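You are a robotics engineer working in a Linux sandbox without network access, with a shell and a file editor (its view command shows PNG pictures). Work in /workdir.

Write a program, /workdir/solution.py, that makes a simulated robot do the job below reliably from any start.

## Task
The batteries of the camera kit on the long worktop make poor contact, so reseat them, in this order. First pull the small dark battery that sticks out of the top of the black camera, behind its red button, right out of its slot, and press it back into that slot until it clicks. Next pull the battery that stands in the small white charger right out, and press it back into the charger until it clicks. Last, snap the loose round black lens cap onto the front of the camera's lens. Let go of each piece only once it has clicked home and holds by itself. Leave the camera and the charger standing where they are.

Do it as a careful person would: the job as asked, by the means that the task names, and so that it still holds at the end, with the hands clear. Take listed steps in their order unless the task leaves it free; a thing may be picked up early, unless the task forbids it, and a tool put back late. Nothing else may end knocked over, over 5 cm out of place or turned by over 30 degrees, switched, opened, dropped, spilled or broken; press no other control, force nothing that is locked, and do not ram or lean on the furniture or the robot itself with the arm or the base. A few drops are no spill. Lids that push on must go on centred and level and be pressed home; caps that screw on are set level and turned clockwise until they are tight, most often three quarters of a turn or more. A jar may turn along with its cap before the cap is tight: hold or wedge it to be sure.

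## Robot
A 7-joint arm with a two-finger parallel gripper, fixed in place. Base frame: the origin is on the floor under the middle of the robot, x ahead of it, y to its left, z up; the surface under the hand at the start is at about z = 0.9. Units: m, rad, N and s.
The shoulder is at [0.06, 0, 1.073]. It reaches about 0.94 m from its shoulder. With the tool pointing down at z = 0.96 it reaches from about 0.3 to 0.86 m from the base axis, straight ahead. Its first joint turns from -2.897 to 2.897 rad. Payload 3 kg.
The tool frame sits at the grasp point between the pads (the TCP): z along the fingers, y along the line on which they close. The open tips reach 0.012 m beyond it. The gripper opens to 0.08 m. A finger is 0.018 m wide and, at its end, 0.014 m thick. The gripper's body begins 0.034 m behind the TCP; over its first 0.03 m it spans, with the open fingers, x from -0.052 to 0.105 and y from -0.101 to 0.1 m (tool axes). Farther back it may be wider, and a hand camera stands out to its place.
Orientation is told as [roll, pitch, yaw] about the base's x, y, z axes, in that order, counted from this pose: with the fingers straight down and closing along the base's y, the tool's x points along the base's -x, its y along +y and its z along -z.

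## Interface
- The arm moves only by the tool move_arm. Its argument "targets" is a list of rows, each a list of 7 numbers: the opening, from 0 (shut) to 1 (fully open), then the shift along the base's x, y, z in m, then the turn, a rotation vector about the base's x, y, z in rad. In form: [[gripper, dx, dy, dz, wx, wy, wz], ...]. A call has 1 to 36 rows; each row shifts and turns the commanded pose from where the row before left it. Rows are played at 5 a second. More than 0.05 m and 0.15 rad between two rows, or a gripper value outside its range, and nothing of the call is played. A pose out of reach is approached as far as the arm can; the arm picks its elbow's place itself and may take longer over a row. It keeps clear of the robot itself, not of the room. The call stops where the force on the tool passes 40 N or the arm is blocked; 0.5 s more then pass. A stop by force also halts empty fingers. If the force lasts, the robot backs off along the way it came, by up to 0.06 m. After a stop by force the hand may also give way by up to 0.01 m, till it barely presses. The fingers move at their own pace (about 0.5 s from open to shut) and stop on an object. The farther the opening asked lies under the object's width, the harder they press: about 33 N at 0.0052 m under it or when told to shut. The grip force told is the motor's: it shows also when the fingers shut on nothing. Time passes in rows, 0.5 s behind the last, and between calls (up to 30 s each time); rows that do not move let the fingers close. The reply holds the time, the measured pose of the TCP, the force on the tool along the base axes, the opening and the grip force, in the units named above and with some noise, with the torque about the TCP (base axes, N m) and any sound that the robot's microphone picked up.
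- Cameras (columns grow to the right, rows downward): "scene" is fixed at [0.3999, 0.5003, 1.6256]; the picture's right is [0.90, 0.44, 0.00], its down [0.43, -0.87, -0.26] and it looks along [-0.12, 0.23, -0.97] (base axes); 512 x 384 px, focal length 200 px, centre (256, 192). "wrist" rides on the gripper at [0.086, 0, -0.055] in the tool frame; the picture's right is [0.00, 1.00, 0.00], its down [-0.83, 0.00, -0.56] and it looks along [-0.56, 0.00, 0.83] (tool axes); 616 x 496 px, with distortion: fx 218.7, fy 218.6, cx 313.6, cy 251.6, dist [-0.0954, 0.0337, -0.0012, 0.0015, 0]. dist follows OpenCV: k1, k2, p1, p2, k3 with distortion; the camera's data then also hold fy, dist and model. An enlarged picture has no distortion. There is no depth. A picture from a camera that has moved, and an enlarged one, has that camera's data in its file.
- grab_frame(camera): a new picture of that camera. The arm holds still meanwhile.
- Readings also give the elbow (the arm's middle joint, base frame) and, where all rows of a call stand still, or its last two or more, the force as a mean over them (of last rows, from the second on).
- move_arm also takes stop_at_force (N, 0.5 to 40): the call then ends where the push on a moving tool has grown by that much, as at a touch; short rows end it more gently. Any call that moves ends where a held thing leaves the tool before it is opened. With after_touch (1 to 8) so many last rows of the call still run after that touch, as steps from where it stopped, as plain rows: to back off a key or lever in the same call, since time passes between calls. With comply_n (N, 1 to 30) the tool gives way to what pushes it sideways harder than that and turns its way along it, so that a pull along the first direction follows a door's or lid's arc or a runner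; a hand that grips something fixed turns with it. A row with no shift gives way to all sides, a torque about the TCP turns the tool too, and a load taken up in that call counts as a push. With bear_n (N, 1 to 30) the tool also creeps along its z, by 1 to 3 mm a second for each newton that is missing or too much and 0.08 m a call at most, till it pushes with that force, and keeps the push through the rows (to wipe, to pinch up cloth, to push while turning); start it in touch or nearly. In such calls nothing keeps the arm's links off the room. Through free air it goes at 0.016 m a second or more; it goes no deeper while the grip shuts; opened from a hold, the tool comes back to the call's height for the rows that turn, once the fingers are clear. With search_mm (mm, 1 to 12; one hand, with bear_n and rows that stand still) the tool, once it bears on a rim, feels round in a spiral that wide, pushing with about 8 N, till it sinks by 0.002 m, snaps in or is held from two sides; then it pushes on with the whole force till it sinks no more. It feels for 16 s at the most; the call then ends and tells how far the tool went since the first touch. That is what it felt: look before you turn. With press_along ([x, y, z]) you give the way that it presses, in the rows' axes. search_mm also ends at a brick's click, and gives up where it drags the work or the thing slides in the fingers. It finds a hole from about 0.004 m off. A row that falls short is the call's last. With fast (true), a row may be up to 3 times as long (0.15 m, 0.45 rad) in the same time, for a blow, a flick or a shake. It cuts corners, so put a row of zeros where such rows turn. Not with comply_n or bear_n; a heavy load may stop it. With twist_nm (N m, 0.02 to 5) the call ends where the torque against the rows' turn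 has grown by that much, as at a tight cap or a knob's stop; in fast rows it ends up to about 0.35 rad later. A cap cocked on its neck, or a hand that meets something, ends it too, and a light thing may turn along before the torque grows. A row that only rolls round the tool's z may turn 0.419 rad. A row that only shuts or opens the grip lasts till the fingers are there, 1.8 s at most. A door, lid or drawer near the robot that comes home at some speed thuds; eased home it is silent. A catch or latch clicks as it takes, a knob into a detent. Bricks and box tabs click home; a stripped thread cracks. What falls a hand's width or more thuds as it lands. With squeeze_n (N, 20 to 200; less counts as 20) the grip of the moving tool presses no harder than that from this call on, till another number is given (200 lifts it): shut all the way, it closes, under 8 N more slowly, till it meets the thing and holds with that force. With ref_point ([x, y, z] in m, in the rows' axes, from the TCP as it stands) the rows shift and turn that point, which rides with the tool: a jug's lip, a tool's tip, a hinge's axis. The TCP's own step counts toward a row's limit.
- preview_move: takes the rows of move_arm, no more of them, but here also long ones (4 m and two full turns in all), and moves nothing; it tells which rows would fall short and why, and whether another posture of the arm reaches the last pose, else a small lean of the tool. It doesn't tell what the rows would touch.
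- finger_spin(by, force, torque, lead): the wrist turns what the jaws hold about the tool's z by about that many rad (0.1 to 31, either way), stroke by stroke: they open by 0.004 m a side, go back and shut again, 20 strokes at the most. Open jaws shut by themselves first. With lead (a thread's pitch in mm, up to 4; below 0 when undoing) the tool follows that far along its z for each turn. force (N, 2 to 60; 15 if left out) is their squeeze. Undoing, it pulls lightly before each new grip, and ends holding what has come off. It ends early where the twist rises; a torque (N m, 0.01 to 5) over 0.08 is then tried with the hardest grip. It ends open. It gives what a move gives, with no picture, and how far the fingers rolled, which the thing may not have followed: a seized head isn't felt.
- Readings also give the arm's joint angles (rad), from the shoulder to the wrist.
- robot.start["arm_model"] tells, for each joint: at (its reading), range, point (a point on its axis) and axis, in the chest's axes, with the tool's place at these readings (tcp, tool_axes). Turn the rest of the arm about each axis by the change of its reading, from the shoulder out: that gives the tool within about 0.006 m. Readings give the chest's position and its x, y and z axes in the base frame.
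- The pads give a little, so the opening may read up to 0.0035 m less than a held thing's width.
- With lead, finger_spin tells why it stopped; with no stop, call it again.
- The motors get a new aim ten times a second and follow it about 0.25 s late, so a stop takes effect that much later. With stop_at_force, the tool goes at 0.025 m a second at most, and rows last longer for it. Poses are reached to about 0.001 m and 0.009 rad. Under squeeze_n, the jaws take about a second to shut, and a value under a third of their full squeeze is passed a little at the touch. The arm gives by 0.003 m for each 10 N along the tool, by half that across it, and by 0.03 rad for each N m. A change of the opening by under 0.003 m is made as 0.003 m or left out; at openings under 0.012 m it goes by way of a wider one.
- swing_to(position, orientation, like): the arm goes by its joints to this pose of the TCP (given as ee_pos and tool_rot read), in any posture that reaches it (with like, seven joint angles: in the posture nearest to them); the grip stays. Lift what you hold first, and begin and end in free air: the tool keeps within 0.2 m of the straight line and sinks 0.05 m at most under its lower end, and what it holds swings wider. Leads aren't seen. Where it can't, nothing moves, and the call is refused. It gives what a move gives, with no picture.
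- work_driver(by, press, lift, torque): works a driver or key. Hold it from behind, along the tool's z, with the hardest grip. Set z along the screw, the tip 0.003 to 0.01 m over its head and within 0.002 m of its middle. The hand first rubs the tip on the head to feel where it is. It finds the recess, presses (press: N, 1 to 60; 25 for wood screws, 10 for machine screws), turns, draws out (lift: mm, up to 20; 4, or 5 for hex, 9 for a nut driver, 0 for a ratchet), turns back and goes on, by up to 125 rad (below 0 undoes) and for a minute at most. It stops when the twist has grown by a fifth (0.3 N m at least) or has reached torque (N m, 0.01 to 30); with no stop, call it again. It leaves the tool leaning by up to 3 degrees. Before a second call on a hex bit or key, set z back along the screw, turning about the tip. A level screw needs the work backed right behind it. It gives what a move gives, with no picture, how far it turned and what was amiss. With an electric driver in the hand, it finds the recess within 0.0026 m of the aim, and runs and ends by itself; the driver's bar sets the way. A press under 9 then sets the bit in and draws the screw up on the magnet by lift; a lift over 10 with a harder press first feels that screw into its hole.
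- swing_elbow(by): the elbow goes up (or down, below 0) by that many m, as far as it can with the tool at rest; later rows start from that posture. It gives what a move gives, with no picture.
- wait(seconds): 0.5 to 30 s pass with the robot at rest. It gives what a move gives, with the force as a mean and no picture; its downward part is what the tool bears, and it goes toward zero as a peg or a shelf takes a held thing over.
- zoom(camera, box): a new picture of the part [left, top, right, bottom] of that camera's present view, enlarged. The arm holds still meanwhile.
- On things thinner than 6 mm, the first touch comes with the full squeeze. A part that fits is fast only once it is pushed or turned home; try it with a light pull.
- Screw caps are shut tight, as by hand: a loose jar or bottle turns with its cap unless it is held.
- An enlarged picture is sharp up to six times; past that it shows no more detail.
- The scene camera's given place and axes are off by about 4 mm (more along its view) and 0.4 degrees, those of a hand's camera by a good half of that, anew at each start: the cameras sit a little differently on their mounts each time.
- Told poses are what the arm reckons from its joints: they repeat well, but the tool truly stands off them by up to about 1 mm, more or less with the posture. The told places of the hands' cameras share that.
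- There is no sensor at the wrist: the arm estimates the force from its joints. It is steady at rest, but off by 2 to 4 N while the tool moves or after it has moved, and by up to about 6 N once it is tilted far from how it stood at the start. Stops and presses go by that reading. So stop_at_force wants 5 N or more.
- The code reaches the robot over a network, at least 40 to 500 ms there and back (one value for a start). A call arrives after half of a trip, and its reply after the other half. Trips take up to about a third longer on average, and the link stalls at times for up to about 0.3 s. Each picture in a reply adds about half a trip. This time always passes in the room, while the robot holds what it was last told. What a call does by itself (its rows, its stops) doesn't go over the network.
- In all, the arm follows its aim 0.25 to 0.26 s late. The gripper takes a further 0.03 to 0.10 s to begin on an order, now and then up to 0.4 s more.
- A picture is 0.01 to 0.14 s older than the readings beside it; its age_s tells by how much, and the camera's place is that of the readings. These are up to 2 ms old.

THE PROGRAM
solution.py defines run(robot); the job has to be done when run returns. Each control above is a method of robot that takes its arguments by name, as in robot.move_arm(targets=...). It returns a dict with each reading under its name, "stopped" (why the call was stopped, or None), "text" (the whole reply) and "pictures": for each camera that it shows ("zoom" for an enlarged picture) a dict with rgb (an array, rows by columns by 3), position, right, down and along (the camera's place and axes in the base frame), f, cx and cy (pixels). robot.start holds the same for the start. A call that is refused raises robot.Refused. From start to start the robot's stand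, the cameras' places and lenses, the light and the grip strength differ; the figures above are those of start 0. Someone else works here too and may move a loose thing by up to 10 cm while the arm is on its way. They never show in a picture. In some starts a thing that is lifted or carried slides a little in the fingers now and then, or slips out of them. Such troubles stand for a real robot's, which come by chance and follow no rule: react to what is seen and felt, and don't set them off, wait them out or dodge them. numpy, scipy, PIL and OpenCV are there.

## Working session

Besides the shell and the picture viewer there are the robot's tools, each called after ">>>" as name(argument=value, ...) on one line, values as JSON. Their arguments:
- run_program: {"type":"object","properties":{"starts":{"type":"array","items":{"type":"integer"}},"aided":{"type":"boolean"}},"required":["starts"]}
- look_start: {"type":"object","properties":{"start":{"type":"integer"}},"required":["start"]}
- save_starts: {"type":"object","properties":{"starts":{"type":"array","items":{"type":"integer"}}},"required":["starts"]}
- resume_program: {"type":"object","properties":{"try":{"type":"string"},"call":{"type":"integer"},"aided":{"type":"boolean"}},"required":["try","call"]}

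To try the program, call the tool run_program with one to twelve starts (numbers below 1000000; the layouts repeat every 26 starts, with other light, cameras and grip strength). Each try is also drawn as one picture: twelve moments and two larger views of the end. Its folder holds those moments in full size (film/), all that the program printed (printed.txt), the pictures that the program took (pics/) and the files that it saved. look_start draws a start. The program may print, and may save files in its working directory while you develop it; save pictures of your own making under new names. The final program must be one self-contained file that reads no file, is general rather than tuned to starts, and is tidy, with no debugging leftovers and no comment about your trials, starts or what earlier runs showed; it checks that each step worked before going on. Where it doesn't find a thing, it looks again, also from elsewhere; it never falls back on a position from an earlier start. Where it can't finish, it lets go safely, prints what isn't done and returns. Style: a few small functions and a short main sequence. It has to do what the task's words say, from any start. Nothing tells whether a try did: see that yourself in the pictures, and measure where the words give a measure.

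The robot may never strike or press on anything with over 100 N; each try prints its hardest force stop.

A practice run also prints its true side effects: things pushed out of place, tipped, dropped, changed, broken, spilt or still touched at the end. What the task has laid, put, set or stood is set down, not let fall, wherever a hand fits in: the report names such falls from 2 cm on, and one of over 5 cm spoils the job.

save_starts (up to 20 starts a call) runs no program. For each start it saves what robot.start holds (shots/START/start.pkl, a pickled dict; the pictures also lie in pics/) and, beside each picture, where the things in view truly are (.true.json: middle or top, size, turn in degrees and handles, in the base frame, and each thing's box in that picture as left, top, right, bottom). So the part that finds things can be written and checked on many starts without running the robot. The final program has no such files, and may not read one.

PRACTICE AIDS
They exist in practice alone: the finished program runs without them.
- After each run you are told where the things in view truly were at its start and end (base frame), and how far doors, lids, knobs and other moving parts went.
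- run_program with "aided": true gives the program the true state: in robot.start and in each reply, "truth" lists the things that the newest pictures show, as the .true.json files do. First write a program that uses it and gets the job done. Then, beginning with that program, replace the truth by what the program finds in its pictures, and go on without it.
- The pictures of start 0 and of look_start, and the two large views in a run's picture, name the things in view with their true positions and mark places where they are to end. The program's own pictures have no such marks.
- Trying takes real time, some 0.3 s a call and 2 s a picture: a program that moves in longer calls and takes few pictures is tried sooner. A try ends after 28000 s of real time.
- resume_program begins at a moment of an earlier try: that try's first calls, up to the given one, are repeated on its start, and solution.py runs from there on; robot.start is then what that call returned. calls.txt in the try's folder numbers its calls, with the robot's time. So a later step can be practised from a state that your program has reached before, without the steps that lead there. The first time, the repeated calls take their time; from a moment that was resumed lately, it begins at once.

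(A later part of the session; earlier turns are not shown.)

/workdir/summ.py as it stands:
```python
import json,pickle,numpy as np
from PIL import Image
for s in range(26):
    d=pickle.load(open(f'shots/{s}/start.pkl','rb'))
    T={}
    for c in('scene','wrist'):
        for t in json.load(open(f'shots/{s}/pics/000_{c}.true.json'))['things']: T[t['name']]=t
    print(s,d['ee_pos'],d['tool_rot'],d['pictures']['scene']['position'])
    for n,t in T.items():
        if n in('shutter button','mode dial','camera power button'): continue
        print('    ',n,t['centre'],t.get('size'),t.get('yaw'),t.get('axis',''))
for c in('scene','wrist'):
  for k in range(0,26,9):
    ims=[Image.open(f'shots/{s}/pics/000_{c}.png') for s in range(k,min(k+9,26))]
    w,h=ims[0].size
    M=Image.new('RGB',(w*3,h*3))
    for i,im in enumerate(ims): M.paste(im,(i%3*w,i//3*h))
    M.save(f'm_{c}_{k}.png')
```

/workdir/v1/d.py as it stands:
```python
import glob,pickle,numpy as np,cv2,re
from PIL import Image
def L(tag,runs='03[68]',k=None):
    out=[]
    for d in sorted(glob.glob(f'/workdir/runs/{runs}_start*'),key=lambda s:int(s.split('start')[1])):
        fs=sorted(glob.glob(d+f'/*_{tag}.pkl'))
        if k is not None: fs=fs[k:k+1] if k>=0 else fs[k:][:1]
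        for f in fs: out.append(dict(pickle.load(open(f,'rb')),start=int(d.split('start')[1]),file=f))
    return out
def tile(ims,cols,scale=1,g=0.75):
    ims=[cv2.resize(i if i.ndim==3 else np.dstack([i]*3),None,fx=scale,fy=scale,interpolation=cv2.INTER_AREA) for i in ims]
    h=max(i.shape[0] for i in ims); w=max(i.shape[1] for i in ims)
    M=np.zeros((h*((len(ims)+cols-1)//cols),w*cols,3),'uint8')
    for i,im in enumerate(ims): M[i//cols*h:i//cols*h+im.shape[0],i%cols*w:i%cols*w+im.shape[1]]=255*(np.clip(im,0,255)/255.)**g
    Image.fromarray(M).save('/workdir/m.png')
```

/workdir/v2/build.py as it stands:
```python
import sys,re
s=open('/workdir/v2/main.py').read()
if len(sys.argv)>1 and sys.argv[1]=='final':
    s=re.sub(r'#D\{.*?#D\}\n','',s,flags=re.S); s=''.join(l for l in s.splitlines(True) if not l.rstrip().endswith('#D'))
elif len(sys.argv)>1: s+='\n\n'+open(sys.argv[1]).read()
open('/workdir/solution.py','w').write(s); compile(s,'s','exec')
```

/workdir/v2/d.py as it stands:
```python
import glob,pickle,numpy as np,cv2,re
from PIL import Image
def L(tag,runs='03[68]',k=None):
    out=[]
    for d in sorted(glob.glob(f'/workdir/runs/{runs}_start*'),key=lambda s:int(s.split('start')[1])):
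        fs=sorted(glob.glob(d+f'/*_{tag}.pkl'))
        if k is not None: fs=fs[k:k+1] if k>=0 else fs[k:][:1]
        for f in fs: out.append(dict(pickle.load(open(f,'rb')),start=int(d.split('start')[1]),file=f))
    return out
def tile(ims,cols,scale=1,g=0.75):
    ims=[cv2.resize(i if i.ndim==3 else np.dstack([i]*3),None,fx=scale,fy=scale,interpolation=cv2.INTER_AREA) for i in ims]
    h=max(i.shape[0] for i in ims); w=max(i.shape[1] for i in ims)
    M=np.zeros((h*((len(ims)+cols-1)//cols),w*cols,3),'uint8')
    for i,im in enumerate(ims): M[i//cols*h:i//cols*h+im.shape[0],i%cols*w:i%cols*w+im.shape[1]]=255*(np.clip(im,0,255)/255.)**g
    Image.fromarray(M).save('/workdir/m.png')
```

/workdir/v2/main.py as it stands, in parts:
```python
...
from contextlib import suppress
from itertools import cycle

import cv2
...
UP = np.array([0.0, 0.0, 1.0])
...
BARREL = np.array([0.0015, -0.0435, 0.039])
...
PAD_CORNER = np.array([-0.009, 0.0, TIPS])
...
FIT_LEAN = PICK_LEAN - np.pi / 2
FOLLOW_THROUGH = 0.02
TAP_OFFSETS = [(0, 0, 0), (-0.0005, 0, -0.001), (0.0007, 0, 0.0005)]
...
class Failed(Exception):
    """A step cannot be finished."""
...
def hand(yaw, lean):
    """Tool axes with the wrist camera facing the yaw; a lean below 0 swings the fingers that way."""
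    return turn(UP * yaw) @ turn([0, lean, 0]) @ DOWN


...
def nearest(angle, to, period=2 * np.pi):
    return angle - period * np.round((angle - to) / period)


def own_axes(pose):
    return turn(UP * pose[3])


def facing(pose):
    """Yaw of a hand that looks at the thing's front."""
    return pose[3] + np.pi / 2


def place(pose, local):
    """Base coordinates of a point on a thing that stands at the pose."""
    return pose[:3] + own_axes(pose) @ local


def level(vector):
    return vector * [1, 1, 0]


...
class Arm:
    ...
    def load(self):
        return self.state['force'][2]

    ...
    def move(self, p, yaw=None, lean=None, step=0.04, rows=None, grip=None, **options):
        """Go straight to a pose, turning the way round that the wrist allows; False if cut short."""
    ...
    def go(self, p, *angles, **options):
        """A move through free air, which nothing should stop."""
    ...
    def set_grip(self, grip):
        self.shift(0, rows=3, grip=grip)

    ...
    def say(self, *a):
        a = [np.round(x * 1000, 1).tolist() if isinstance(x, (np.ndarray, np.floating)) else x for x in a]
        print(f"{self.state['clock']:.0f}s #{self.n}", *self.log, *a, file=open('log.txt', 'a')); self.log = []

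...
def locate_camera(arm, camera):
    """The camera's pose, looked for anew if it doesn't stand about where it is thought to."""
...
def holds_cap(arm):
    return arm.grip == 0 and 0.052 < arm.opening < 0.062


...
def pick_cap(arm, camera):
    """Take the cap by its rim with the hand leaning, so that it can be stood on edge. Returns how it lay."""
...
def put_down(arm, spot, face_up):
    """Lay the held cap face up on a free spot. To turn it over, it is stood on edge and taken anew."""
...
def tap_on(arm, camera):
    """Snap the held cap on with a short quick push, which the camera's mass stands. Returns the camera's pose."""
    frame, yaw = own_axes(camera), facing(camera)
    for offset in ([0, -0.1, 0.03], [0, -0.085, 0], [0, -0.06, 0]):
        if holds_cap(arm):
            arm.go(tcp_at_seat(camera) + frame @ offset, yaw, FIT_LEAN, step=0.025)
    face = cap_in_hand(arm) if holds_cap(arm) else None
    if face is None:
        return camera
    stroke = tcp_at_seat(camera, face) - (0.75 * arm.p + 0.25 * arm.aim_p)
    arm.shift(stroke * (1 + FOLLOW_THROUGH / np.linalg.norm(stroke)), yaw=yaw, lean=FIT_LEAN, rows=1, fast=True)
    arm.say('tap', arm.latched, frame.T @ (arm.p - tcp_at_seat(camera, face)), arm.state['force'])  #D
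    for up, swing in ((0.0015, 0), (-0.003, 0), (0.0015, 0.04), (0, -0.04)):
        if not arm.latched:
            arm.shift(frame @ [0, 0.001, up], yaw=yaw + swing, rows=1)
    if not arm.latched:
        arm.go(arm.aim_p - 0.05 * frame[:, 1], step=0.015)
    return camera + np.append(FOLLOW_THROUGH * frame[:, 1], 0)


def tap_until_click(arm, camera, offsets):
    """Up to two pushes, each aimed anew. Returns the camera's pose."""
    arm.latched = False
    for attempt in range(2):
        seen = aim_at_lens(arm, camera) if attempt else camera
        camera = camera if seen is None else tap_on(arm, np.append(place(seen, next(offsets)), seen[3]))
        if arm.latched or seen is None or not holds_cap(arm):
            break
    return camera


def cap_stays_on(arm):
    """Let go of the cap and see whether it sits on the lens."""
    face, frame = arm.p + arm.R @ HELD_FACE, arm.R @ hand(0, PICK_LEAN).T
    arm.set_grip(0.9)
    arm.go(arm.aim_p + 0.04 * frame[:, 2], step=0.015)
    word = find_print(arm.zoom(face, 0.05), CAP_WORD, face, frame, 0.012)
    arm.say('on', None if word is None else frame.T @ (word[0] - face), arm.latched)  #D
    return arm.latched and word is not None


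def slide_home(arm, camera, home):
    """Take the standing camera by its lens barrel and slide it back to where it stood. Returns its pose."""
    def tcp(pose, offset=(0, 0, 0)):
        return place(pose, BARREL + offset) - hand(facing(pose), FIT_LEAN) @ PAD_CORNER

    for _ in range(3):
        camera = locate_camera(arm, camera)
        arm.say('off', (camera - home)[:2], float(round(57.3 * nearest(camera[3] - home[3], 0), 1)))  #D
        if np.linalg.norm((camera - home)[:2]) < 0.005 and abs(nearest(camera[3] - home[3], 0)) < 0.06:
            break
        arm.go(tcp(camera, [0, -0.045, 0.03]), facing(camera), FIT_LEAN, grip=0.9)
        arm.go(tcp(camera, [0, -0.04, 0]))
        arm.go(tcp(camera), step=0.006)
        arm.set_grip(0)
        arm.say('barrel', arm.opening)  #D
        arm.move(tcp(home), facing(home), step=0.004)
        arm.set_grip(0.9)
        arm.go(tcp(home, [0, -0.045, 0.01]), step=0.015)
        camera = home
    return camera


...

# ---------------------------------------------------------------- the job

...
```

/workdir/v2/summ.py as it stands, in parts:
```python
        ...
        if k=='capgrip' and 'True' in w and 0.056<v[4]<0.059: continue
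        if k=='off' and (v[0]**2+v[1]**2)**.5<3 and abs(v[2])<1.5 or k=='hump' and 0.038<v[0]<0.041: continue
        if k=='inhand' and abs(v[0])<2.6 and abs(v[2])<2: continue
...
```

```bash
cd /workdir/v2; for d in ../runs/082_start*; do echo $d; sed -E 's/^[0-9]+s #[0-9]+ //; s/lens 3 .*//; s/barrel 0.0/b/; s/off //' $d/log.txt | grep -v -E '^(survey|examine|$)' | tr '\n' ';' | sed 's/, / /g; s/AWAY;[^;]*;/A /g; s/BACK;[^;]*;/B /g' | cut -c1-1100; echo; done
```

```text
../runs/082_start46
capgrip [499.6 499.2 900.0] True 130.0 0.0576;inhand [1.6 -0.1 0.8];tap False [0.7 19.5 -1.5] [0.2 -0.7 0.1];inhand [1.2 0.1 1.4];tap False [1.1 19.0 -0.4] [1.5 -1.6 0.9];[-6.0 52.2] 5.0;b589;[0.4 0.1] 0.7;capgrip [498.5 497.5 900.0] True 130.0 0.0576;inhand [3.4 0.3 0.7];[tap_on:snap] tap True [-0.2 18.7 -1.4] [0.8 -2.0 0.6];on [3.5 0.2 -0.0] True;[-0.4 19.5] 1.4;b589;[-0.2 0.5] 0.1;A b589;[0.0 -0.3] 0.1;B b589;[0.1 -0.1] 0.1;A b589;[-0.0 0.9] 0.2;B b589;[0.2 0.5] 0.2;A b589;[0.0 -0.1] 0.3;B b586;[0.9 0.3] 0.3;A b586;[0.4 0.5] 0.7;B [slide_home:pop] b586;[0.8 0.4] 1.0;DONE;

../runs/082_start48
capgrip [499.5 499.8 900.0] True 130.0 0.0573;inhand [0.4 -0.0 -0.1];[tap_on:snap] tap True [-1.2 20.2 -1.3] [2.1 -1.0 -4.1];on [0.2 -0.4 -0.0] True;[-2.5 21.1] 0.4;b592;[0.3 0.5] -0.4;A b592;[-0.3 1.0] -0.3;B b592;[-0.3 0.5] -0.5;A b592;[0.5 -0.1] 0.0;B b592;[0.7 0.1] 0.1;A b592;[0.9 -0.4] 0.5;B b592;[1.1 0.8] 0.0;A [slide_home:pop] b589;[1.3 0.2] 0.6;B b592;[0.2 1.5] 0.6;DONE;

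../runs/082_start6
capgrip [499.8 551.2 900.0] True 130.0 0.0574;inhand [1.7 -0.3 -1.0];[tap_on:snap] tap True [0.4 19.3 -0.6] [2.3 -1.0 -2.7];on [0.7 0.2 -0.0] True;[-1.5 19.4] 0.6;b589;[-0.4 0.4] -0.4;A [slide_home:pop] b589;[0.4 0.7] -0.6;B b589;[-0.6 0.7] -0.4;DONE;

../runs/082_start63
capgrip [499.3 499.7 900.0] True 130.0 0.0574;inhand [0.8 0.3 1.2];[tap_on:snap] tap True [-1.3 20.6 -1.5] [-0.5 -0.5 -2.1];on [0.8 -0.7 0.0] True;[-2.3 21.3] 0.2;b589;[-0.4 -0.4] -0.1;A b589;[-0.4 0.3] -0.3;B b589;[-0.2 0.6] -0.5;A b589;[-1.0 -0.2] 0.2;B b589;[-0.2 -0.3] 0.0;A b589;[-0.1 0.2] -0.2;B b589;[-0.5 0.1] -0.5;A b589;[-1.2 0.6] -0.6;B b589;[-0.4 0.9] -0.9;A b589;[-0.3 -0.3] -0.5;B b589;[-0.6 1.6] -0.2;A b589;[-1.7 0.1] -0.1;B b589;[-1.0 0.6] -0.7;DONE;

../runs/082_start68
capgrip [501.3 -549.1 900.0] True 130.0 0.0572;inhand [0.2 0.4 -0.5];tap False [-0.1 19.2 -0.4] [0.1 1.7 1.3];inhand [-1.6 0.3 0.2];[tap_on:snap] tap True [0.2 19.5 0.1] [-1.5 1.7 -0.9];on [-2.6 0.4 -0.0] True;[48.7 9.3] 8.4;b588;[0.7 -0.2] 0.2;A b592;[0.2 -0.7] 0.3;B [slide_home:pop] b588;[0.3 -0.4] 0.7;DONE;
```

```bash
cd /workdir/v2; python - <<'E'
s=open('main.py').read()
def rep(a,b):
    global s
    assert s.count(a)==1,(s.count(a),a)
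    s=s.replace(a,b)
rep("from itertools import cycle\n","")
rep('''def level(vector):''','''def shifted(pose, local):
    return np.append(place(pose, local), pose[3])


def stands_at(pose, goal):
    return np.linalg.norm((pose - goal)[:2]) < 0.006 and abs(nearest(pose[3] - goal[3], 0)) < 0.07


def level(vector):''')
i=s.index("def tap_until_click"); j=s.index("def cap_stays_on")
s=s[:i]+s[j:]
rep('''    frame, yaw = own_axes(camera), facing(camera)
    for offset in ([0, -0.1, 0.03]''','''    arm.latched, frame, yaw = False, own_axes(camera), facing(camera)
    for offset in ([0, -0.1, 0.03]''')
rep("    return camera + np.append(FOLLOW_THROUGH * frame[:, 1], 0)","    return shifted(camera, [0, FOLLOW_THROUGH, 0])")
i=s.index("def slide_home"); j=s.index("# ---------------------------------------------------------------- the job")
s=s[:i]+'''def slide_camera(arm, camera, goal):
    """Take the standing camera by its bare lens barrel and slide it to the goal. Returns its pose."""
    def tcp(pose, offset=(0, 0, 0)):
        return place(pose, BARREL + offset) - hand(facing(pose), FIT_LEAN) @ PAD_CORNER

    for _ in range(3):
        arm.say('off', own_axes(goal).T @ (camera - goal)[:3], float(round(57.3 * nearest(camera[3] - goal[3], 0), 1)))  #D
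        if stands_at(camera, goal):
            break
        arm.go(tcp(camera, [0, -0.04, 0.03]), facing(camera), FIT_LEAN, grip=0.9)
        arm.go(tcp(camera, [0, -0.03, 0]))
        arm.go(tcp(camera), step=0.006)
        arm.set_grip(0)
        arm.say('barrel', arm.opening)  #D
        arm.move(tcp(goal), facing(goal), step=0.004)
        arm.set_grip(0.9)
        arm.go(tcp(goal, [0, -0.035, 0.01]), step=0.015)
        camera = locate_camera(arm, goal)
    return camera


def fit_cap(arm, camera):
    """Snap the cap onto the lens. The camera is first drawn forward by as much as the push sends it back."""
    home = camera = locate_camera(arm, camera)
    ready, rest, dropped = shifted(home, [0, -FOLLOW_THROUGH, 0]), None, False
    for offset in TAP_OFFSETS * 3:
        if not dropped:
            camera = slide_camera(arm, camera, ready)
        spot, face_up = pick_cap(arm, camera)
        rest = spot if rest is None else rest
        if holds_cap(arm) and face_up and stands_at(camera, ready):
            camera = tap_on(arm, shifted(camera, offset))
            if arm.latched and cap_stays_on(arm):
                return
        dropped = not holds_cap(arm)
        if not dropped:
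            put_down(arm, rest, face_up)
        camera = locate_camera(arm, camera)
    raise Failed('the cap did not snap on')


'''+s[j:]
rep('''    arm.say('on', None if word is None else frame.T @ (word[0] - face), arm.latched)  #D
''','''    arm.say('on', None if word is None else frame.T @ (word[0] - face), arm.latched)  #D
    arm.go(arm.aim_p + 0.12 * UP)
''')
open('main.py','w').write(s)
s=open('summ.py').read()
rep("k=='off' and (v[0]**2+v[1]**2)**.5<3 and abs(v[2])<1.5 or k=='hump' and 0.038<v[0]<0.041","k=='off' and abs(v[0])<3 and (abs(v[1])<3 or abs(v[1]-20)<0.1) and abs(v[3])<1.5 or k=='barrel' and 0.058<v[0]<0.06")
open('summ.py','w').write(s)
E
python build.py
```

```text
(no output)
```

>>> run_program(starts=[69,70,71,72,73,74,75,76,77,78,79,80])

```text
start 69: the program ran to its end; ended at 139 s after 96 calls; force stops 0; side effects: none; picture: runs/083_start69/film.png
truly, at the start (base frame, m): camera middle [0.31, 0.726, 0.948], turned 0.0 degrees; battery charger middle [0.1, 0.776, 0.921], turned 0.0 degrees; lens focus ring middle [0.312, 0.682, 0.937], turned to 0.0 degrees (shut 0.0, open 90.0); shutter button middle [0.258, 0.699, 0.973], slid to -0.0 (shut 0.0, open 0.002); camera power button middle [0.258, 0.722, 0.973], slid to -0.0 (shut 0.0, open 0.002); camera battery middle [0.261, 0.749, 0.962], turned 0.0 degrees; mode dial middle [0.354, 0.737, 0.978], turned to 0.0 degrees (shut 0.0, open 200.0); spare battery middle [0.1, 0.782, 0.947], turned 0.0 degrees; lens cap middle [0.5, 0.55, 0.905], turned 0.0 degrees
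truly, at the end (base frame, m): camera middle [0.31, 0.729, 0.948], turned 1.0 degrees; battery charger middle [0.1, 0.776, 0.921], turned 0.0 degrees; lens focus ring middle [0.313, 0.685, 0.937], turned to 0.8 degrees (shut 0.0, open 90.0); lens cap middle [0.313, 0.663, 0.937], turned 1.0 degrees; shutter button middle [0.259, 0.701, 0.973], slid to -0.0 (shut 0.0, open 0.002); camera power button middle [0.258, 0.724, 0.973], slid to -0.0 (shut 0.0, open 0.002); mode dial middle [0.354, 0.741, 0.978], turned to 0.0 degrees (shut 0.0, open 200.0); camera battery middle [0.261, 0.752, 0.963], turned 1.0 degrees; spare battery middle [0.1, 0.782, 0.948], turned 0.0 degrees; top drawer middle [0.368, 0.578, 0.769], slid to 0.0 (shut 0.0, open 0.475); teaspoon middle [0.58, 0.66, 0.907], turned 10.0 degrees; battery charger cord middle [0.119, 0.95, 0.935]; second drawer middle [0.368, 0.578, 0.628], slid to 0.0 (shut 0.0, open 0.475)
truly, parts that move: lens focus ring turns from 0 (shut) to 90 (open) degrees: 0 at the start, 0 to 0.9 on the way, 0.8 at the end; shutter button slides from 0 (shut) to 2 (open) mm: -0 at the start, -0 to -0 on the way, -0 at the end; camera power button slides from 0 (shut) to 2 (open) mm: -0 at the start, -0 to -0 on the way, -0 at the end; mode dial turns from 0 (shut) to 200 (open) degrees: 0 at the start, 0 to 0 on the way, 0 at the end; top drawer slides from 0 (shut) to 475 (open) mm: 0 at the start, 0 to 0 on the way, 0 at the end; second drawer slides from 0 (shut) to 475 (open) mm: 0 at the start, 0 to 0 on the way, 0 at the end; kettle lid turns from 0 (shut) to 82 (open) degrees: -0 at the start, -0 to -0 on the way, -0 at the end; third drawer slides from 0 (shut) to 475 (open) mm: 0 at the start, 0 to 0 on the way, 0 at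 the end

start 70: the program ran to its end; ended at 120 s after 100 calls; force stops 0; side effects: none; picture: runs/083_start70/film.png
truly, at the start (base frame, m): camera middle [0.31, 0.676, 0.948], turned 0.0 degrees; battery charger middle [0.1, 0.726, 0.921], turned 0.0 degrees; lens focus ring middle [0.312, 0.632, 0.937], turned to 0.0 degrees (shut 0.0, open 90.0); shutter button middle [0.258, 0.649, 0.973], slid to -0.0 (shut 0.0, open 0.002); spare battery middle [0.1, 0.732, 0.947], turned 0.0 degrees; camera battery middle [0.261, 0.699, 0.962], turned 0.0 degrees
truly, at the end (base frame, m): camera middle [0.309, 0.678, 0.948], turned 0.0 degrees; battery charger middle [0.1, 0.727, 0.921], turned 0.0 degrees; lens focus ring middle [0.311, 0.634, 0.937], turned to 0.6 degrees (shut 0.0, open 90.0); lens cap middle [0.311, 0.612, 0.937], turned 0.0 degrees; shutter button middle [0.257, 0.651, 0.973], slid to -0.0 (shut 0.0, open 0.002); camera power button middle [0.257, 0.674, 0.973], slid to -0.0 (shut 0.0, open 0.002); mode dial middle [0.353, 0.689, 0.978], turned to 0.0 degrees (shut 0.0, open 200.0); camera battery middle [0.26, 0.702, 0.963], turned 0.0 degrees; spare battery middle [0.1, 0.733, 0.948], turned 0.0 degrees; top drawer middle [0.368, 0.528, 0.769], slid to 0.0 (shut 0.0, open 0.475); teaspoon middle [0.58, 0.61, 0.907], turned 10.0 degrees; battery charger cord middle [0.118, 0.9, 0.935]; second drawer middle [0.368, 0.528, 0.628], slid to 0.0 (shut 0.0, open 0.475)
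truly, parts that move: lens focus ring turns from 0 (shut) to 90 (open) degrees: 0 at the start, 0 to 0.8 on the way, 0.6 at the end; shutter button slides from 0 (shut) to 2 (open) mm: -0 at the start, -0 to -0 on the way, -0 at the end; mode dial turns from 0 (shut) to 200 (open) degrees: 0 at the start, 0 to 0 on the way, 0 at the end; top drawer slides from 0 (shut) to 475 (open) mm: 0 at the start, 0 to 0 on the way, 0 at the end; camera power button slides from 0 (shut) to 2 (open) mm: -0 at the start, -0 to -0 on the way, -0 at the end; second drawer slides from 0 (shut) to 475 (open) mm: 0 at the start, 0 to 0 on the way, 0 at the end; kettle lid turns from 0 (shut) to 82 (open) degrees: -0 at the start, -0 to -0 on the way, -0 at the end; third drawer slides from 0 (shut) to 475 (open) mm: 0 at the start, 0 to 0 on the way, 0 at the end

start 71: the program ran to its end; ended at 119 s after 96 calls; force stops 0; side effects: none; picture: runs/083_start71/film.png
truly, at the start (base frame, m): camera middle [0.31, 0.726, 0.948], turned 0.0 degrees; battery charger middle [0.1, 0.776, 0.921], turned 0.0 degrees; lens focus ring middle [0.312, 0.682, 0.937], turned to 0.0 degrees (shut 0.0, open 90.0); lens cap middle [0.5, 0.55, 0.905], turned 0.0 degrees; shutter button middle [0.258, 0.699, 0.973], slid to -0.0 (shut 0.0, open 0.002); mode dial middle [0.354, 0.737, 0.978], turned to 0.0 degrees (shut 0.0, open 200.0); camera power button middle [0.258, 0.722, 0.973], slid to -0.0 (shut 0.0, open 0.002); camera battery middle [0.261, 0.749, 0.962], turned 0.0 degrees
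truly, at the end (base frame, m): camera middle [0.311, 0.727, 0.948], turned -1.0 degrees; battery charger middle [0.099, 0.777, 0.921], turned 0.0 degrees; lens focus ring middle [0.312, 0.683, 0.937], turned to 1.1 degrees (shut 0.0, open 90.0); lens cap middle [0.312, 0.661, 0.937], turned -1.0 degrees; shutter button middle [0.258, 0.701, 0.973], slid to -0.0 (shut 0.0, open 0.002); camera power button middle [0.259, 0.724, 0.973], slid to -0.0 (shut 0.0, open 0.002); mode dial middle [0.355, 0.737, 0.978], turned to 0.0 degrees (shut 0.0, open 200.0); camera battery middle [0.262, 0.752, 0.963], turned -1.0 degrees; spare battery middle [0.099, 0.783, 0.948], turned 0.0 degrees; teaspoon middle [0.58, 0.66, 0.907], turned 10.0 degrees; battery charger cord middle [0.118, 0.95, 0.935]
truly, parts that move: lens focus ring turns from 0 (shut) to 90 (open) degrees: 0 at the start, 0 to 1.1 on the way, 1.1 at the end; shutter button slides from 0 (shut) to 2 (open) mm: -0 at the start, -0 to -0 on the way, -0 at the end; mode dial turns from 0 (shut) to 200 (open) degrees: 0 at the start, 0 to 0 on the way, 0 at the end; camera power button slides from 0 (shut) to 2 (open) mm: -0 at the start, -0 to -0 on the way, -0 at the end; top drawer slides from 0 (shut) to 475 (open) mm: 0 at the start, 0 to 0 on the way, 0 at the end; second drawer slides from 0 (shut) to 475 (open) mm: 0 at the start, 0 to 0 on the way, 0 at the end; kettle lid turns from 0 (shut) to 82 (open) degrees: -0 at the start, -0 to -0 on the way, -0 at the end; kettle switch turns from 0 (shut) to 14 (open) degrees: 0 at the start, 0 to 0 on the way, 0 at the end

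start 72: the program ran to its end; ended at 84 s after 74 calls; force stops 0; side effects: none; picture: runs/083_start72/film.png
truly, at the start (base frame, m): camera middle [0.31, 0.676, 0.948], turned 0.0 degrees; battery charger middle [0.1, 0.726, 0.921], turned 0.0 degrees; lens focus ring middle [0.312, 0.632, 0.937], turned to 0.0 degrees (shut 0.0, open 90.0); lens cap middle [0.5, 0.5, 0.905], turned 0.0 degrees; shutter button middle [0.258, 0.649, 0.973], slid to -0.0 (shut 0.0, open 0.002); mode dial middle [0.354, 0.687, 0.978], turned to 0.0 degrees (shut 0.0, open 200.0); camera power button middle [0.258, 0.672, 0.973], slid to -0.0 (shut 0.0, open 0.002)
truly, at the end (base frame, m): camera middle [0.304, 0.683, 0.948], turned 8.0 degrees; battery charger middle [0.1, 0.726, 0.921], turned 0.0 degrees; lens focus ring middle [0.312, 0.639, 0.937], turned to 0.0 degrees (shut 0.0, open 90.0); camera battery middle [0.255, 0.699, 0.981], turned 8.0 degrees; camera power button middle [0.253, 0.672, 0.973], slid to -0.0 (shut 0.0, open 0.002); shutter button middle [0.256, 0.649, 0.973], slid to -0.0 (shut 0.0, open 0.002); mode dial middle [0.346, 0.699, 0.978], turned to 0.0 degrees (shut 0.0, open 200.0); spare battery middle [0.1, 0.732, 0.947], turned 0.0 degrees; battery charger cord middle [0.119, 0.9, 0.935]; top drawer middle [0.368, 0.528, 0.769], slid to 0.0 (shut 0.0, open 0.475); lens cap middle [0.5, 0.5, 0.905], turned 0.0 degrees; teaspoon middle [0.58, 0.61, 0.907], turned 10.0 degrees; kettle base plug middle [0.52, 1.001, 1.07], turned 0.0 degrees; jar of chickpeas middle [0.214, 0.949, 1.342], turned 17.0 degrees; kettle base cord middle [0.582, 0.948, 0.93]; jar of corn flakes middle [0.102, 0.949, 1.342], turned 9.0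 degrees
truly, parts that move: lens focus ring turns from 0 (shut) to 90 (open) degrees: 0 at the start, 0 to 0 on the way, 0 at the end; shutter button slides from 0 (shut) to 2 (open) mm: -0 at the start, -0 to -0 on the way, -0 at the end; mode dial turns from 0 (shut) to 200 (open) degrees: 0 at the start, 0 to 0 on the way, 0 at the end; camera power button slides from 0 (shut) to 2 (open) mm: -0 at the start, -0 to -0 on the way, -0 at the end; top drawer slides from 0 (shut) to 475 (open) mm: 0 at the start, 0 to 0 on the way, 0 at the end; second drawer slides from 0 (shut) to 475 (open) mm: 0 at the start, 0 to 0 on the way, 0 at the end
Stopped: the battery could not be pulled out. Not done: reseat the camera battery, reseat the charger battery, fit the lens cap.

start 73: the program ran to its end; ended at 92 s after 78 calls; force stops 0; side effects: none; picture: runs/083_start73/film.png
truly, at the start (base frame, m): camera middle [0.31, 0.676, 0.948], turned 0.0 degrees; battery charger middle [0.1, 0.726, 0.921], turned 0.0 degrees; lens focus ring middle [0.312, 0.632, 0.937], turned to 0.0 degrees (shut 0.0, open 90.0)
truly, at the end (base frame, m): camera middle [0.304, 0.683, 0.948], turned 8.0 degrees; battery charger middle [0.1, 0.726, 0.921], turned 0.0 degrees; lens focus ring middle [0.312, 0.64, 0.937], turned to 0.0 degrees (shut 0.0, open 90.0); camera battery middle [0.255, 0.699, 0.981], turned 8.0 degrees; camera power button middle [0.253, 0.672, 0.973], slid to -0.0 (shut 0.0, open 0.002); shutter button middle [0.256, 0.649, 0.973], slid to -0.0 (shut 0.0, open 0.002); mode dial middle [0.347, 0.7, 0.978], turned to 0.0 degrees (shut 0.0, open 200.0); spare battery middle [0.1, 0.732, 0.947], turned 0.0 degrees; battery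 charger cord middle [0.119, 0.9, 0.935]; battery charger plug middle [0.13, 1.001, 1.07], turned 0.0 degrees; lens cap middle [0.5, 0.5, 0.905], turned 0.0 degrees; teaspoon middle [0.58, 0.61, 0.907], turned 10.0 degrees; kettle base cord middle [0.582, 0.948, 0.93]
truly, parts that move: lens focus ring turns from 0 (shut) to 90 (open) degrees: 0 at the start, 0 to 0 on the way, 0 at the end; shutter button slides from 0 (shut) to 2 (open) mm: -0 at the start, -0 to -0 on the way, -0 at the end; camera power button slides from 0 (shut) to 2 (open) mm: -0 at the start, -0 to -0 on the way, -0 at the end; mode dial turns from 0 (shut) to 200 (open) degrees: 0 at the start, 0 to 0 on the way, 0 at the end; top drawer slides from 0 (shut) to 475 (open) mm: 0 at the start, 0 to 0 on the way, 0 at the end; second drawer slides from 0 (shut) to 475 (open) mm: 0 at the start, 0 to 0 on the way, 0 at the end
Stopped: the battery could not be pulled out. Not done: reseat the camera battery, reseat the charger battery, fit the lens cap.

start 74: the program ran to its end; ended at 283 s after 215 calls; force stops 0; side effects: none; picture: runs/083_start74/film.png
truly, at the start (base frame, m): camera middle [0.31, 0.676, 0.948], turned 0.0 degrees; battery charger middle [0.1, 0.726, 0.921], turned 0.0 degrees; lens focus ring middle [0.312, 0.632, 0.937], turned to 0.0 degrees (shut 0.0, open 90.0); shutter button middle [0.258, 0.649, 0.973], slid to -0.0 (shut 0.0, open 0.002); spare battery middle [0.1, 0.732, 0.947], turned 0.0 degrees; camera battery middle [0.261, 0.699, 0.962], turned 0.0 degrees; mode dial middle [0.354, 0.687, 0.978], turned to 0.0 degrees (shut 0.0, open 200.0); tea towel middle [-0.202, 0.74, 0.903], its own corners [[-0.316, 0.573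, 0.901], [-0.311, 0.575, 0.903], [-0.312, 0.582, 0.904], [-0.312, 0.586, 0.906]], 27% lying open; battery charger cord middle [0.119, 0.9, 0.935]; jar of corn flakes middle [0.102, 0.949, 1.342], turned 9.0 degrees
truly, at the end (base frame, m): camera middle [0.311, 0.68, 0.948], turned 0.0 degrees; battery charger middle [0.1, 0.727, 0.921], turned 0.0 degrees; lens focus ring middle [0.313, 0.636, 0.937], turned to 4.6 degrees (shut 0.0, open 90.0); lens cap middle [0.313, 0.615, 0.937], turned 180.0 degrees; shutter button middle [0.259, 0.654, 0.973], slid to -0.0 (shut 0.0, open 0.002); camera power button middle [0.259, 0.677, 0.973], slid to -0.0 (shut 0.0, open 0.002); mode dial middle [0.355, 0.691, 0.978], turned to 0.0 degrees (shut 0.0, open 200.0); camera battery middle [0.262, 0.705, 0.963], turned 0.0 degrees; spare battery middle [0.1, 0.734, 0.948], turned 0.0 degrees; top drawer middle [0.368, 0.528, 0.769], slid to 0.0 (shut 0.0, open 0.475); teaspoon middle [0.58, 0.61, 0.907], turned 10.0 degrees; battery charger cord middle [0.119, 0.9, 0.935]; second drawer middle [0.368, 0.528, 0.628], slid to 0.0 (shut 0.0, open 0.475)
truly, parts that move: lens focus ring turns from 0 (shut) to 90 (open) degrees: 0 at the start, 0 to 4.6 on the way, 4.6 at the end; shutter button slides from 0 (shut) to 2 (open) mm: -0 at the start, -0 to -0 on the way, -0 at the end; mode dial turns from 0 (shut) to 200 (open) degrees: 0 at the start, 0 to 0 on the way, 0 at the end; top drawer slides from 0 (shut) to 475 (open) mm: 0 at the start, 0 to 0 on the way, 0 at the end; camera power button slides from 0 (shut) to 2 (open) mm: -0 at the start, -0 to -0 on the way, -0 at the end; second drawer slides from 0 (shut) to 475 (open) mm: 0 at the start, 0 to 0 on the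 way, 0 at the end; kettle lid turns from 0 (shut) to 82 (open) degrees: -0 at the start, -0 to -0 on the way, -0 at the end; kettle switch turns from 0 (shut) to 14 (open) degrees: 0 at the start, 0 to 0 on the way, 0 at the end

start 75: the program ran to its end; ended at 142 s after 95 calls; force stops 0; side effects: none; picture: runs/083_start75/film.png
truly, at the start (base frame, m): camera middle [0.31, 0.676, 0.948], turned 0.0 degrees; battery charger middle [0.1, 0.726, 0.921], turned 0.0 degrees; lens focus ring middle [0.312, 0.632, 0.937], turned to 0.0 degrees (shut 0.0, open 90.0); lens cap middle [0.5, 0.5, 0.905], turned 0.0 degrees; shutter button middle [0.258, 0.649, 0.973], slid to -0.0 (shut 0.0, open 0.002); mode dial middle [0.354, 0.687, 0.978], turned to 0.0 degrees (shut 0.0, open 200.0); camera power button middle [0.258, 0.672, 0.973], slid to -0.0 (shut 0.0, open 0.002); camera battery middle [0.261, 0.699, 0.962], turned 0.0 degrees; teaspoon middle [0.58, 0.61, 0.907], turned 10.0 degrees
truly, at the end (base frame, m): camera middle [0.309, 0.684, 0.948], turned 0.0 degrees; battery charger middle [0.1, 0.726, 0.921], turned 0.0 degrees; lens focus ring middle [0.311, 0.64, 0.937], turned to 0.9 degrees (shut 0.0, open 90.0); lens cap middle [0.311, 0.618, 0.937], turned 0.0 degrees; shutter button middle [0.257, 0.657, 0.973], slid to -0.0 (shut 0.0, open 0.002); camera power button middle [0.257, 0.68, 0.973], slid to -0.0 (shut 0.0, open 0.002); mode dial middle [0.353, 0.695, 0.978], turned to 0.0 degrees (shut 0.0, open 200.0); camera battery middle [0.259, 0.708, 0.963], turned 0.0 degrees; spare battery middle [0.1, 0.733, 0.948], turned 0.0 degrees; top drawer middle [0.368, 0.528, 0.769], slid to 0.0 (shut 0.0, open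 0.475); teaspoon middle [0.58, 0.61, 0.907], turned 10.0 degrees; battery charger cord middle [0.119, 0.9, 0.935]; second drawer middle [0.368, 0.528, 0.628], slid to 0.0 (shut 0.0, open 0.475)
truly, parts that move: lens focus ring turns from 0 (shut) to 90 (open) degrees: 0 at the start, 0 to 0.9 on the way, 0.9 at the end; shutter button slides from 0 (shut) to 2 (open) mm: -0 at the start, -0 to -0 on the way, -0 at the end; mode dial turns from 0 (shut) to 200 (open) degrees: 0 at the start, 0 to 0 on the way, 0 at the end; camera power button slides from 0 (shut) to 2 (open) mm: -0 at the start, -0 to -0 on the way, -0 at the end; top drawer slides from 0 (shut) to 475 (open) mm: 0 at the start, 0 to 0 on the way, 0 at the end; second drawer slides from 0 (shut) to 475 (open) mm: 0 at the start, 0 to 0 on the way, 0 at the end; kettle lid turns from 0 (shut) to 82 (open) degrees: -0 at the start, -0 to -0 on the way, -0 at the end; third drawer slides from 0 (shut) to 475 (open) mm: 0 at the start, 0 to 0 on the way, 0 at the end

start 76: the program ran to its end; ended at 145 s after 117 calls; force stops 0; side effects: none; picture: runs/083_start76/film.png
truly, at the start (base frame, m): camera middle [0.31, 0.676, 0.948], turned 0.0 degrees; battery charger middle [0.1, 0.726, 0.921], turned 0.0 degrees; lens focus ring middle [0.312, 0.632, 0.937], turned to 0.0 degrees (shut 0.0, open 90.0)
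truly, at the end (base frame, m): camera middle [0.312, 0.678, 0.948], turned 1.0 degrees; battery charger middle [0.1, 0.727, 0.921], turned 0.0 degrees; lens focus ring middle [0.315, 0.634, 0.937], turned to 0.5 degrees (shut 0.0, open 90.0); lens cap middle [0.315, 0.612, 0.937], turned 1.0 degrees; shutter button middle [0.261, 0.65, 0.973], slid to -0.0 (shut 0.0, open 0.002); camera power button middle [0.26, 0.673, 0.973], slid to -0.0 (shut 0.0, open 0.002); mode dial middle [0.356, 0.689, 0.978], turned to 0.0 degrees (shut 0.0, open 200.0); camera battery middle [0.263, 0.7, 0.963], turned 1.0 degrees; spare battery middle [0.1, 0.733, 0.948], turned 0.0 degrees; top drawer middle [0.368, 0.528, 0.769], slid to 0.0 (shut 0.0, open 0.475); teaspoon middle [0.58, 0.61, 0.907], turned 10.0 degrees; battery charger cord middle [0.119, 0.9, 0.935]; second drawer middle [0.368, 0.528, 0.628], slid to 0.0 (shut 0.0, open 0.475)
truly, parts that move: lens focus ring turns from 0 (shut) to 90 (open) degrees: 0 at the start, 0 to 0.8 on the way, 0.5 at the end; mode dial turns from 0 (shut) to 200 (open) degrees: 0 at the start, 0 to 0 on the way, 0 at the end; top drawer slides from 0 (shut) to 475 (open) mm: 0 at the start, 0 to 0 on the way, 0 at the end; shutter button slides from 0 (shut) to 2 (open) mm: -0 at the start, -0 to -0 on the way, -0 at the end; camera power button slides from 0 (shut) to 2 (open) mm: -0 at the start, -0 to -0 on the way, -0 at the end; second drawer slides from 0 (shut) to 475 (open) mm: 0 at the start, 0 to 0 on the way, 0 at the end; kettle lid turns from 0 (shut) to 82 (open) degrees: -0 at the start, -0 to -0 on the way, -0 at the end; kettle switch turns from 0 (shut) to 14 (open) degrees: 0 at the start, 0 to 0 on the way, 0 at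 the end

start 77: the program ran to its end; ended at 117 s after 96 calls; force stops 0; side effects: none; picture: runs/083_start77/film.png
truly, at the start (base frame, m): camera middle [0.31, 0.676, 0.948], turned 0.0 degrees; battery charger middle [0.1, 0.726, 0.921], turned 0.0 degrees; lens focus ring middle [0.312, 0.632, 0.937], turned to 0.0 degrees (shut 0.0, open 90.0); spare battery middle [0.1, 0.732, 0.947], turned 0.0 degrees
truly, at the end (base frame, m): camera middle [0.309, 0.678, 0.948], turned 1.0 degrees; battery charger middle [0.099, 0.726, 0.921], turned 0.0 degrees; lens focus ring middle [0.312, 0.634, 0.937], turned to 1.1 degrees (shut 0.0, open 90.0); lens cap middle [0.312, 0.613, 0.937], turned 1.0 degrees; shutter button middle [0.258, 0.651, 0.973], slid to -0.0 (shut 0.0, open 0.002); camera power button middle [0.257, 0.674, 0.973], slid to -0.0 (shut 0.0, open 0.002); mode dial middle [0.353, 0.69, 0.978], turned to 0.0 degrees (shut 0.0, open 200.0); camera battery middle [0.26, 0.702, 0.963], turned 1.0 degrees; spare battery middle [0.099, 0.733, 0.948], turned 0.0 degrees; top drawer middle [0.368, 0.528, 0.769], slid to 0.0 (shut 0.0, open 0.475); teaspoon middle [0.58, 0.61, 0.907], turned 10.0 degrees; battery charger cord middle [0.119, 0.9, 0.935]; second drawer middle [0.368, 0.528, 0.628], slid to 0.0 (shut 0.0, open 0.475)
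truly, parts that move: lens focus ring turns from 0 (shut) to 90 (open) degrees: 0 at the start, 0 to 1.2 on the way, 1.1 at the end; mode dial turns from 0 (shut) to 200 (open) degrees: 0 at the start, 0 to 0 on the way, 0 at the end; top drawer slides from 0 (shut) to 475 (open) mm: 0 at the start, 0 to 0 on the way, 0 at the end; shutter button slides from 0 (shut) to 2 (open) mm: -0 at the start, -0 to -0 on the way, -0 at the end; camera power button slides from 0 (shut) to 2 (open) mm: -0 at the start, -0 to -0 on the way, -0 at the end; second drawer slides from 0 (shut) to 475 (open) mm: 0 at the start, 0 to 0 on the way, 0 at the end; kettle lid turns from 0 (shut) to 82 (open) degrees: -0 at the start, -0 to -0 on the way, -0 at the end; kettle switch turns from 0 (shut) to 14 (open) degrees: 0 at the start, 0 to 0 on the way, 0 at the end

start 78: the program ran to its end; ended at 191 s after 123 calls; force stops 0; side effects: none; picture: runs/083_start78/film.png
truly, at the start (base frame, m): camera middle [0.36, 0.626, 0.948], turned 0.0 degrees; battery charger middle [0.15, 0.676, 0.921], turned 0.0 degrees; lens focus ring middle [0.362, 0.582, 0.937], turned to 0.0 degrees (shut 0.0, open 90.0); lens cap middle [0.55, 0.45, 0.905], turned 0.0 degrees
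truly, at the end (base frame, m): camera middle [0.362, 0.628, 0.948], turned 1.0 degrees; battery charger middle [0.15, 0.677, 0.921], turned 0.0 degrees; lens focus ring middle [0.364, 0.584, 0.937], turned to 0.0 degrees (shut 0.0, open 90.0); spare battery middle [0.128, 0.744, 0.915], turned -161.0 degrees; camera battery middle [0.312, 0.651, 0.963], turned 1.0 degrees; camera power button middle [0.31, 0.623, 0.973], slid to -0.0 (shut 0.0, open 0.002); shutter button middle [0.31, 0.6, 0.973], slid to -0.0 (shut 0.0, open 0.002); battery charger cord middle [0.169, 0.85, 0.935]; tea towel middle [-0.152, 0.69, 0.903], its own corners [[-0.266, 0.523, 0.901], [-0.261, 0.525, 0.903], [-0.262, 0.532, 0.904], [-0.262, 0.536, 0.906]], 27% lying open; kitchen roll middle [-0.098, 0.893, 1.181], turned 0.0 degrees; jar of corn flakes middle [0.152, 0.899, 1.342], turned 9.0 degrees; jar of coffee beans middle [0.04, 0.899, 1.342], turned 1.0 degrees; jar of chickpeas middle [0.264, 0.899, 1.342], turned 17.0 degrees; top drawer middle [0.418, 0.478, 0.769], slid to 0.0 (shut 0.0, open 0.475); jar of kidney beans middle [-0.072, 0.899, 1.342], turned -7.0 degrees
truly, parts that move: lens focus ring turns from 0 (shut) to 90 (open) degrees: 0 at the start, 0 to 0 on the way, 0 at the end; shutter button slides from 0 (shut) to 2 (open) mm: -0 at the start, -0 to -0 on the way, -0 at the end; camera power button slides from 0 (shut) to 2 (open) mm: -0 at the start, -0 to -0 on the way, -0 at the end; mode dial turns from 0 (shut) to 200 (open) degrees: 0 at the start, 0 to 0 on the way, 0 at the end; top drawer slides from 0 (shut) to 475 (open) mm: 0 at the start, 0 to 0 on the way, 0 at the end; second drawer slides from 0 (shut) to 475 (open) mm: 0 at the start, 0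 to 0 on the way, 0 at the end; kettle lid turns from 0 (shut) to 82 (open) degrees: -0 at the start, -0 to -0 on the way, -0 at the end
Stopped: the battery could not be pulled out. Not done: reseat the charger battery, fit the lens cap.

start 79: the program ran to its end; ended at 157 s after 103 calls; force stops 0; side effects: none; picture: runs/083_start79/film.png
truly, at the start (base frame, m): camera middle [0.676, -0.36, 0.948], turned -90.0 degrees; battery charger middle [0.726, -0.15, 0.921], turned -90.0 degrees; lens focus ring middle [0.632, -0.362, 0.937], turned to 0.0 degrees (shut 0.0, open 90.0)
truly, at the end (base frame, m): camera middle [0.678, -0.36, 0.948], turned -90.0 degrees; battery charger middle [0.726, -0.15, 0.921], turned -90.0 degrees; lens focus ring middle [0.634, -0.362, 0.937], turned to 0.5 degrees (shut 0.0, open 90.0); lens cap middle [0.612, -0.362, 0.937], turned -90.0 degrees; shutter button middle [0.651, -0.308, 0.973], slid to -0.0 (shut 0.0, open 0.002); camera power button middle [0.674, -0.308, 0.973], slid to -0.0 (shut 0.0, open 0.002); mode dial middle [0.689, -0.404, 0.978], turned to 0.0 degrees (shut 0.0, open 200.0); camera battery middle [0.701, -0.311, 0.963], turned -90.0 degrees; spare battery middle [0.733, -0.15, 0.948], turned -90.0 degrees; top drawer middle [0.528, -0.418, 0.769], slid to 0.0 (shut 0.0, open 0.475); teaspoon middle [0.61, -0.63, 0.907], turned -80.0 degrees; battery charger cord middle [0.9, -0.169, 0.935]; second drawer middle [0.528, -0.418, 0.628], slid to 0.0 (shut 0.0, open 0.475)
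truly, parts that move: lens focus ring turns from 0 (shut) to 90 (open) degrees: 0 at the start, 0 to 0.6 on the way, 0.5 at the end; shutter button slides from 0 (shut) to 2 (open) mm: -0 at the start, -0 to -0 on the way, -0 at the end; mode dial turns from 0 (shut) to 200 (open) degrees: 0 at the start, 0 to 0 on the way, 0 at the end; top drawer slides from 0 (shut) to 475 (open) mm: 0 at the start, 0 to 0 on the way, 0 at the end; camera power button slides from 0 (shut) to 2 (open) mm: -0 at the start, -0 to -0 on the way, -0 at the end; second drawer slides from 0 (shut) to 475 (open) mm: 0 at the start, 0 to 0 on the way, 0 at the end; kettle lid turns from 0 (shut) to 82 (open) degrees: -0 at the start, -0 to -0 on the way, -0 at the end; kettle switch turns from 0 (shut) to 14 (open) degrees: 0 at the start, 0 to 0 on the way, 0 at the end

start 80: the program ran to its end; ended at 250 s after 178 calls; force stops 0; side effects: none; picture: runs/083_start80/film.png
truly, at the start (base frame, m): camera middle [0.31, 0.726, 0.948], turned 0.0 degrees; battery charger middle [0.1, 0.776, 0.921], turned 0.0 degrees; lens focus ring middle [0.312, 0.682, 0.937], turned to 0.0 degrees (shut 0.0, open 90.0); tea towel middle [-0.202, 0.79, 0.903], its own corners [[-0.316, 0.623, 0.901], [-0.311, 0.625, 0.903], [-0.312, 0.632, 0.904], [-0.312, 0.636, 0.906]], 27% lying open; spare battery middle [0.1, 0.782, 0.947], turned 0.0 degrees
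truly, at the end (base frame, m): camera middle [0.311, 0.729, 0.948], turned 0.0 degrees; battery charger middle [0.1, 0.776, 0.921], turned 0.0 degrees; lens focus ring middle [0.314, 0.685, 0.937], turned to 1.3 degrees (shut 0.0, open 90.0); lens cap middle [0.314, 0.663, 0.937], turned -180.0 degrees; shutter button middle [0.26, 0.701, 0.973], slid to -0.0 (shut 0.0, open 0.002); camera power button middle [0.259, 0.724, 0.973], slid to -0.0 (shut 0.0, open 0.002); mode dial middle [0.355, 0.74, 0.978], turned to 0.0 degrees (shut 0.0, open 200.0); camera battery middle [0.262, 0.752, 0.963], turned 1.0 degrees; spare battery middle [0.1, 0.782, 0.948], turned 0.0 degrees; teaspoon middle [0.58, 0.66, 0.907], turned 10.0 degrees; battery charger cord middle [0.119, 0.95, 0.935]
truly, parts that move: lens focus ring turns from 0 (shut) to 90 (open) degrees: 0 at the start, 0 to 1.3 on the way, 1.3 at the end; mode dial turns from 0 (shut) to 200 (open) degrees: 0 at the start, 0 to 0 on the way, 0 at the end; top drawer slides from 0 (shut) to 475 (open) mm: 0 at the start, 0 to 0 on the way, 0 at the end; shutter button slides from 0 (shut) to 2 (open) mm: -0 at the start, -0 to -0 on the way, -0 at the end; camera power button slides from 0 (shut) to 2 (open) mm: -0 at the start, -0 to -0 on the way, -0 at the end; second drawer slides from 0 (shut) to 475 (open) mm: 0 at the start, 0 to 0 on the way, 0 at the end; kettle lid turns from 0 (shut) to 82 (open) degrees: -0 at the start, -0 to -0 on the way, -0 at the end; kettle switch turns from 0 (shut) to 14 (open) degrees: 0 at the start, 0 to 0 on the way, 0 at the end
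```

```bash
cd /workdir/v2; python summ.py 083
```

```text
69 139s in; in; T(-0.5,-1.4); DONE
70 120s in; hover [1.0 -0.2 0.0]; in; T(1.1,-1.2); DONE
71 119s seat [-0.4 0.6 1.0] F 3.1; enter [-0.1 0.1 5.2] 0.0288; seat [-0.2 -0.1 1.1] F 0.3; in; T(0.6,-1.8); DONE
72 80s seat [-0.6 0.9 1.4] F 1.8; <pull_out:stopped in row 5: the held thing left the tool; the>; out [0.1 -0.5 52.1] 0.0; seat [1.3 -0.1 21.5] F 2.9; hover [-1.4 0.3 0.0]; seat [1.2 -0.1 19.0] F 1.3; seat [1.2 0.3 21.4] F 2.3; hover [-1.3 0.3 0.0]; seat [0.0 0.0 20.4] F 1.6; seat [0.5 0.7 19.3] F 3.0; hover [-1.3 0.1 0.0]; seat [0.2 0.0 18.7] F 2.5; FAILED the battery could not be pulled out
73 89s swing [1.918 -0.335 0.382 0.632 0.106 1.3 0.965]; swing [0.606 -0.332 -0.002 0.658 -0.003 1.278 -0.002]; swing [0.546 -0.372 0.049 1.977 0.014 1.531 -0.005]; seat [-0.6 -0.2 10.3] F 1.0; <enter_slot:stopped in row 1: the held thing left the tool; t>; enter [-0.2 0.1 32.8] 0.0; seat [0.7 -0.0 18.5] F 0.8; hover [-1.3 0.2 0.0]; seat [0.9 0.5 22.5] F 0.1; seat [1.4 0.3 17.5] F 1.8; hover [-1.5 -0.0 0.0]; seat [1.3 -0.6 18.9] F 0.9; seat [0.3 0.1 17.5] F 2.2; FAILED the battery could not be pulled out
74 283s seat [-0.5 0.4 -0.7] F -0.6; in; in; f(0.6,-0.7); off [-2.4 27.0 0.4] 1.6; f(0.6,-0.1); off [-5.1 26.7 0.8] 3.2; f(-0.5,-0.7); lens 3 1.0; off [-3.0 36.0 1.7] 0.8; lens 3 1.3; T(0.8,-1.5); DONE
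75 142s seat [0.1 0.1 -0.8] F 0.0; enter [-0.6 0.4 3.0] 0.0293; hover [-1.3 -0.4 0.0]; in; lens 3 -1.1; inhand [0.4 0.3 3.9]; T(-0.4,-1.2); DONE
76 145s survey 3.8 [-0.3 0.9 -7.5 -1.1 1.2 0.8]; seat [-0.5 0.7 1.5] F 0.6; lever -0.13 True; lifted [-0.1 7.9 0.0] True 0.029; hover [2.2 -1.6 0.0]; in; in; T(0.3,-1.5); DONE
77 117s in; in; T(1.0,-1.2); DONE
78 187s in; <pull_out:stopped in row 5: the held thing left the tool; the>; out [-0.8 0.1 51.9] 0.0; FAILED the battery could not be pulled out
79 157s enter [0.3 -0.0 29.3] 0.0294; arrow [0.4 0.1 4.0]; in; in; T(0.1,-1.5); DONE
80 250s survey 4.6 [-1.0 -1.7 1.4 -2.0 -1.7 -0.8]; in; in; f(0.8,-0.7); off [-3.8 27.5 0.0] 1.8; f(0.1,-0.9); off [-6.3 27.1 0.2] 6.4; T(0.2,-1.8); DONE
```

```bash
cd /workdir/v2; python - <<'E'
import glob,re
n=0
for d in sorted(glob.glob('../runs/0[4-8]*_start*')):
    try: t=open(d+'/log.txt').read()
    except: continue
    if 'seat' not in t: continue
    n+=1
    for m in re.finditer(r'\[(\w+):(stopped in row \d+): the held thing left',t):
        print(d[8:],m.group(1),m.group(2),'released' in t[:m.start()],t.strip().splitlines()[-1][-45:])
print(n)
from d import *
ims=[]
for s in (72,73,78):
    fs=sorted(glob.glob(f'../runs/083_start{s}/*_watch.pkl'))
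    k={72:3,73:3,78:6}[s]
    ims+=[pickle.load(open(f,'rb'))['rgb'] for f in (fs[k],fs[-1])]
tile(ims[::2]+ims[1::2],3,0.7,0.6)
E
```

```text
052_start19 pull_out stopped in row 5 False 147s #22 DONE
052_start35 tap_on stopped in row 3 True 160s #22 DONE
063_start47 pull_out stopped in row 5 True 123s #21 DONE
072_start68 pull_out stopped in row 5 True 178s #23 DONE
072_start69 pull_out stopped in row 5 True he arm can: ro] FAILED a pose is out of reach
072_start69 slide_home stopped in row 4 True he arm can: ro] FAILED a pose is out of reach
083_start72 pull_out stopped in row 5 False 15 FAILED the battery could not be pulled out
083_start73 enter_slot stopped in row 1 False 14 FAILED the battery could not be pulled out
083_start78 pull_out stopped in row 5 True 19 FAILED the battery could not be pulled out
69
```

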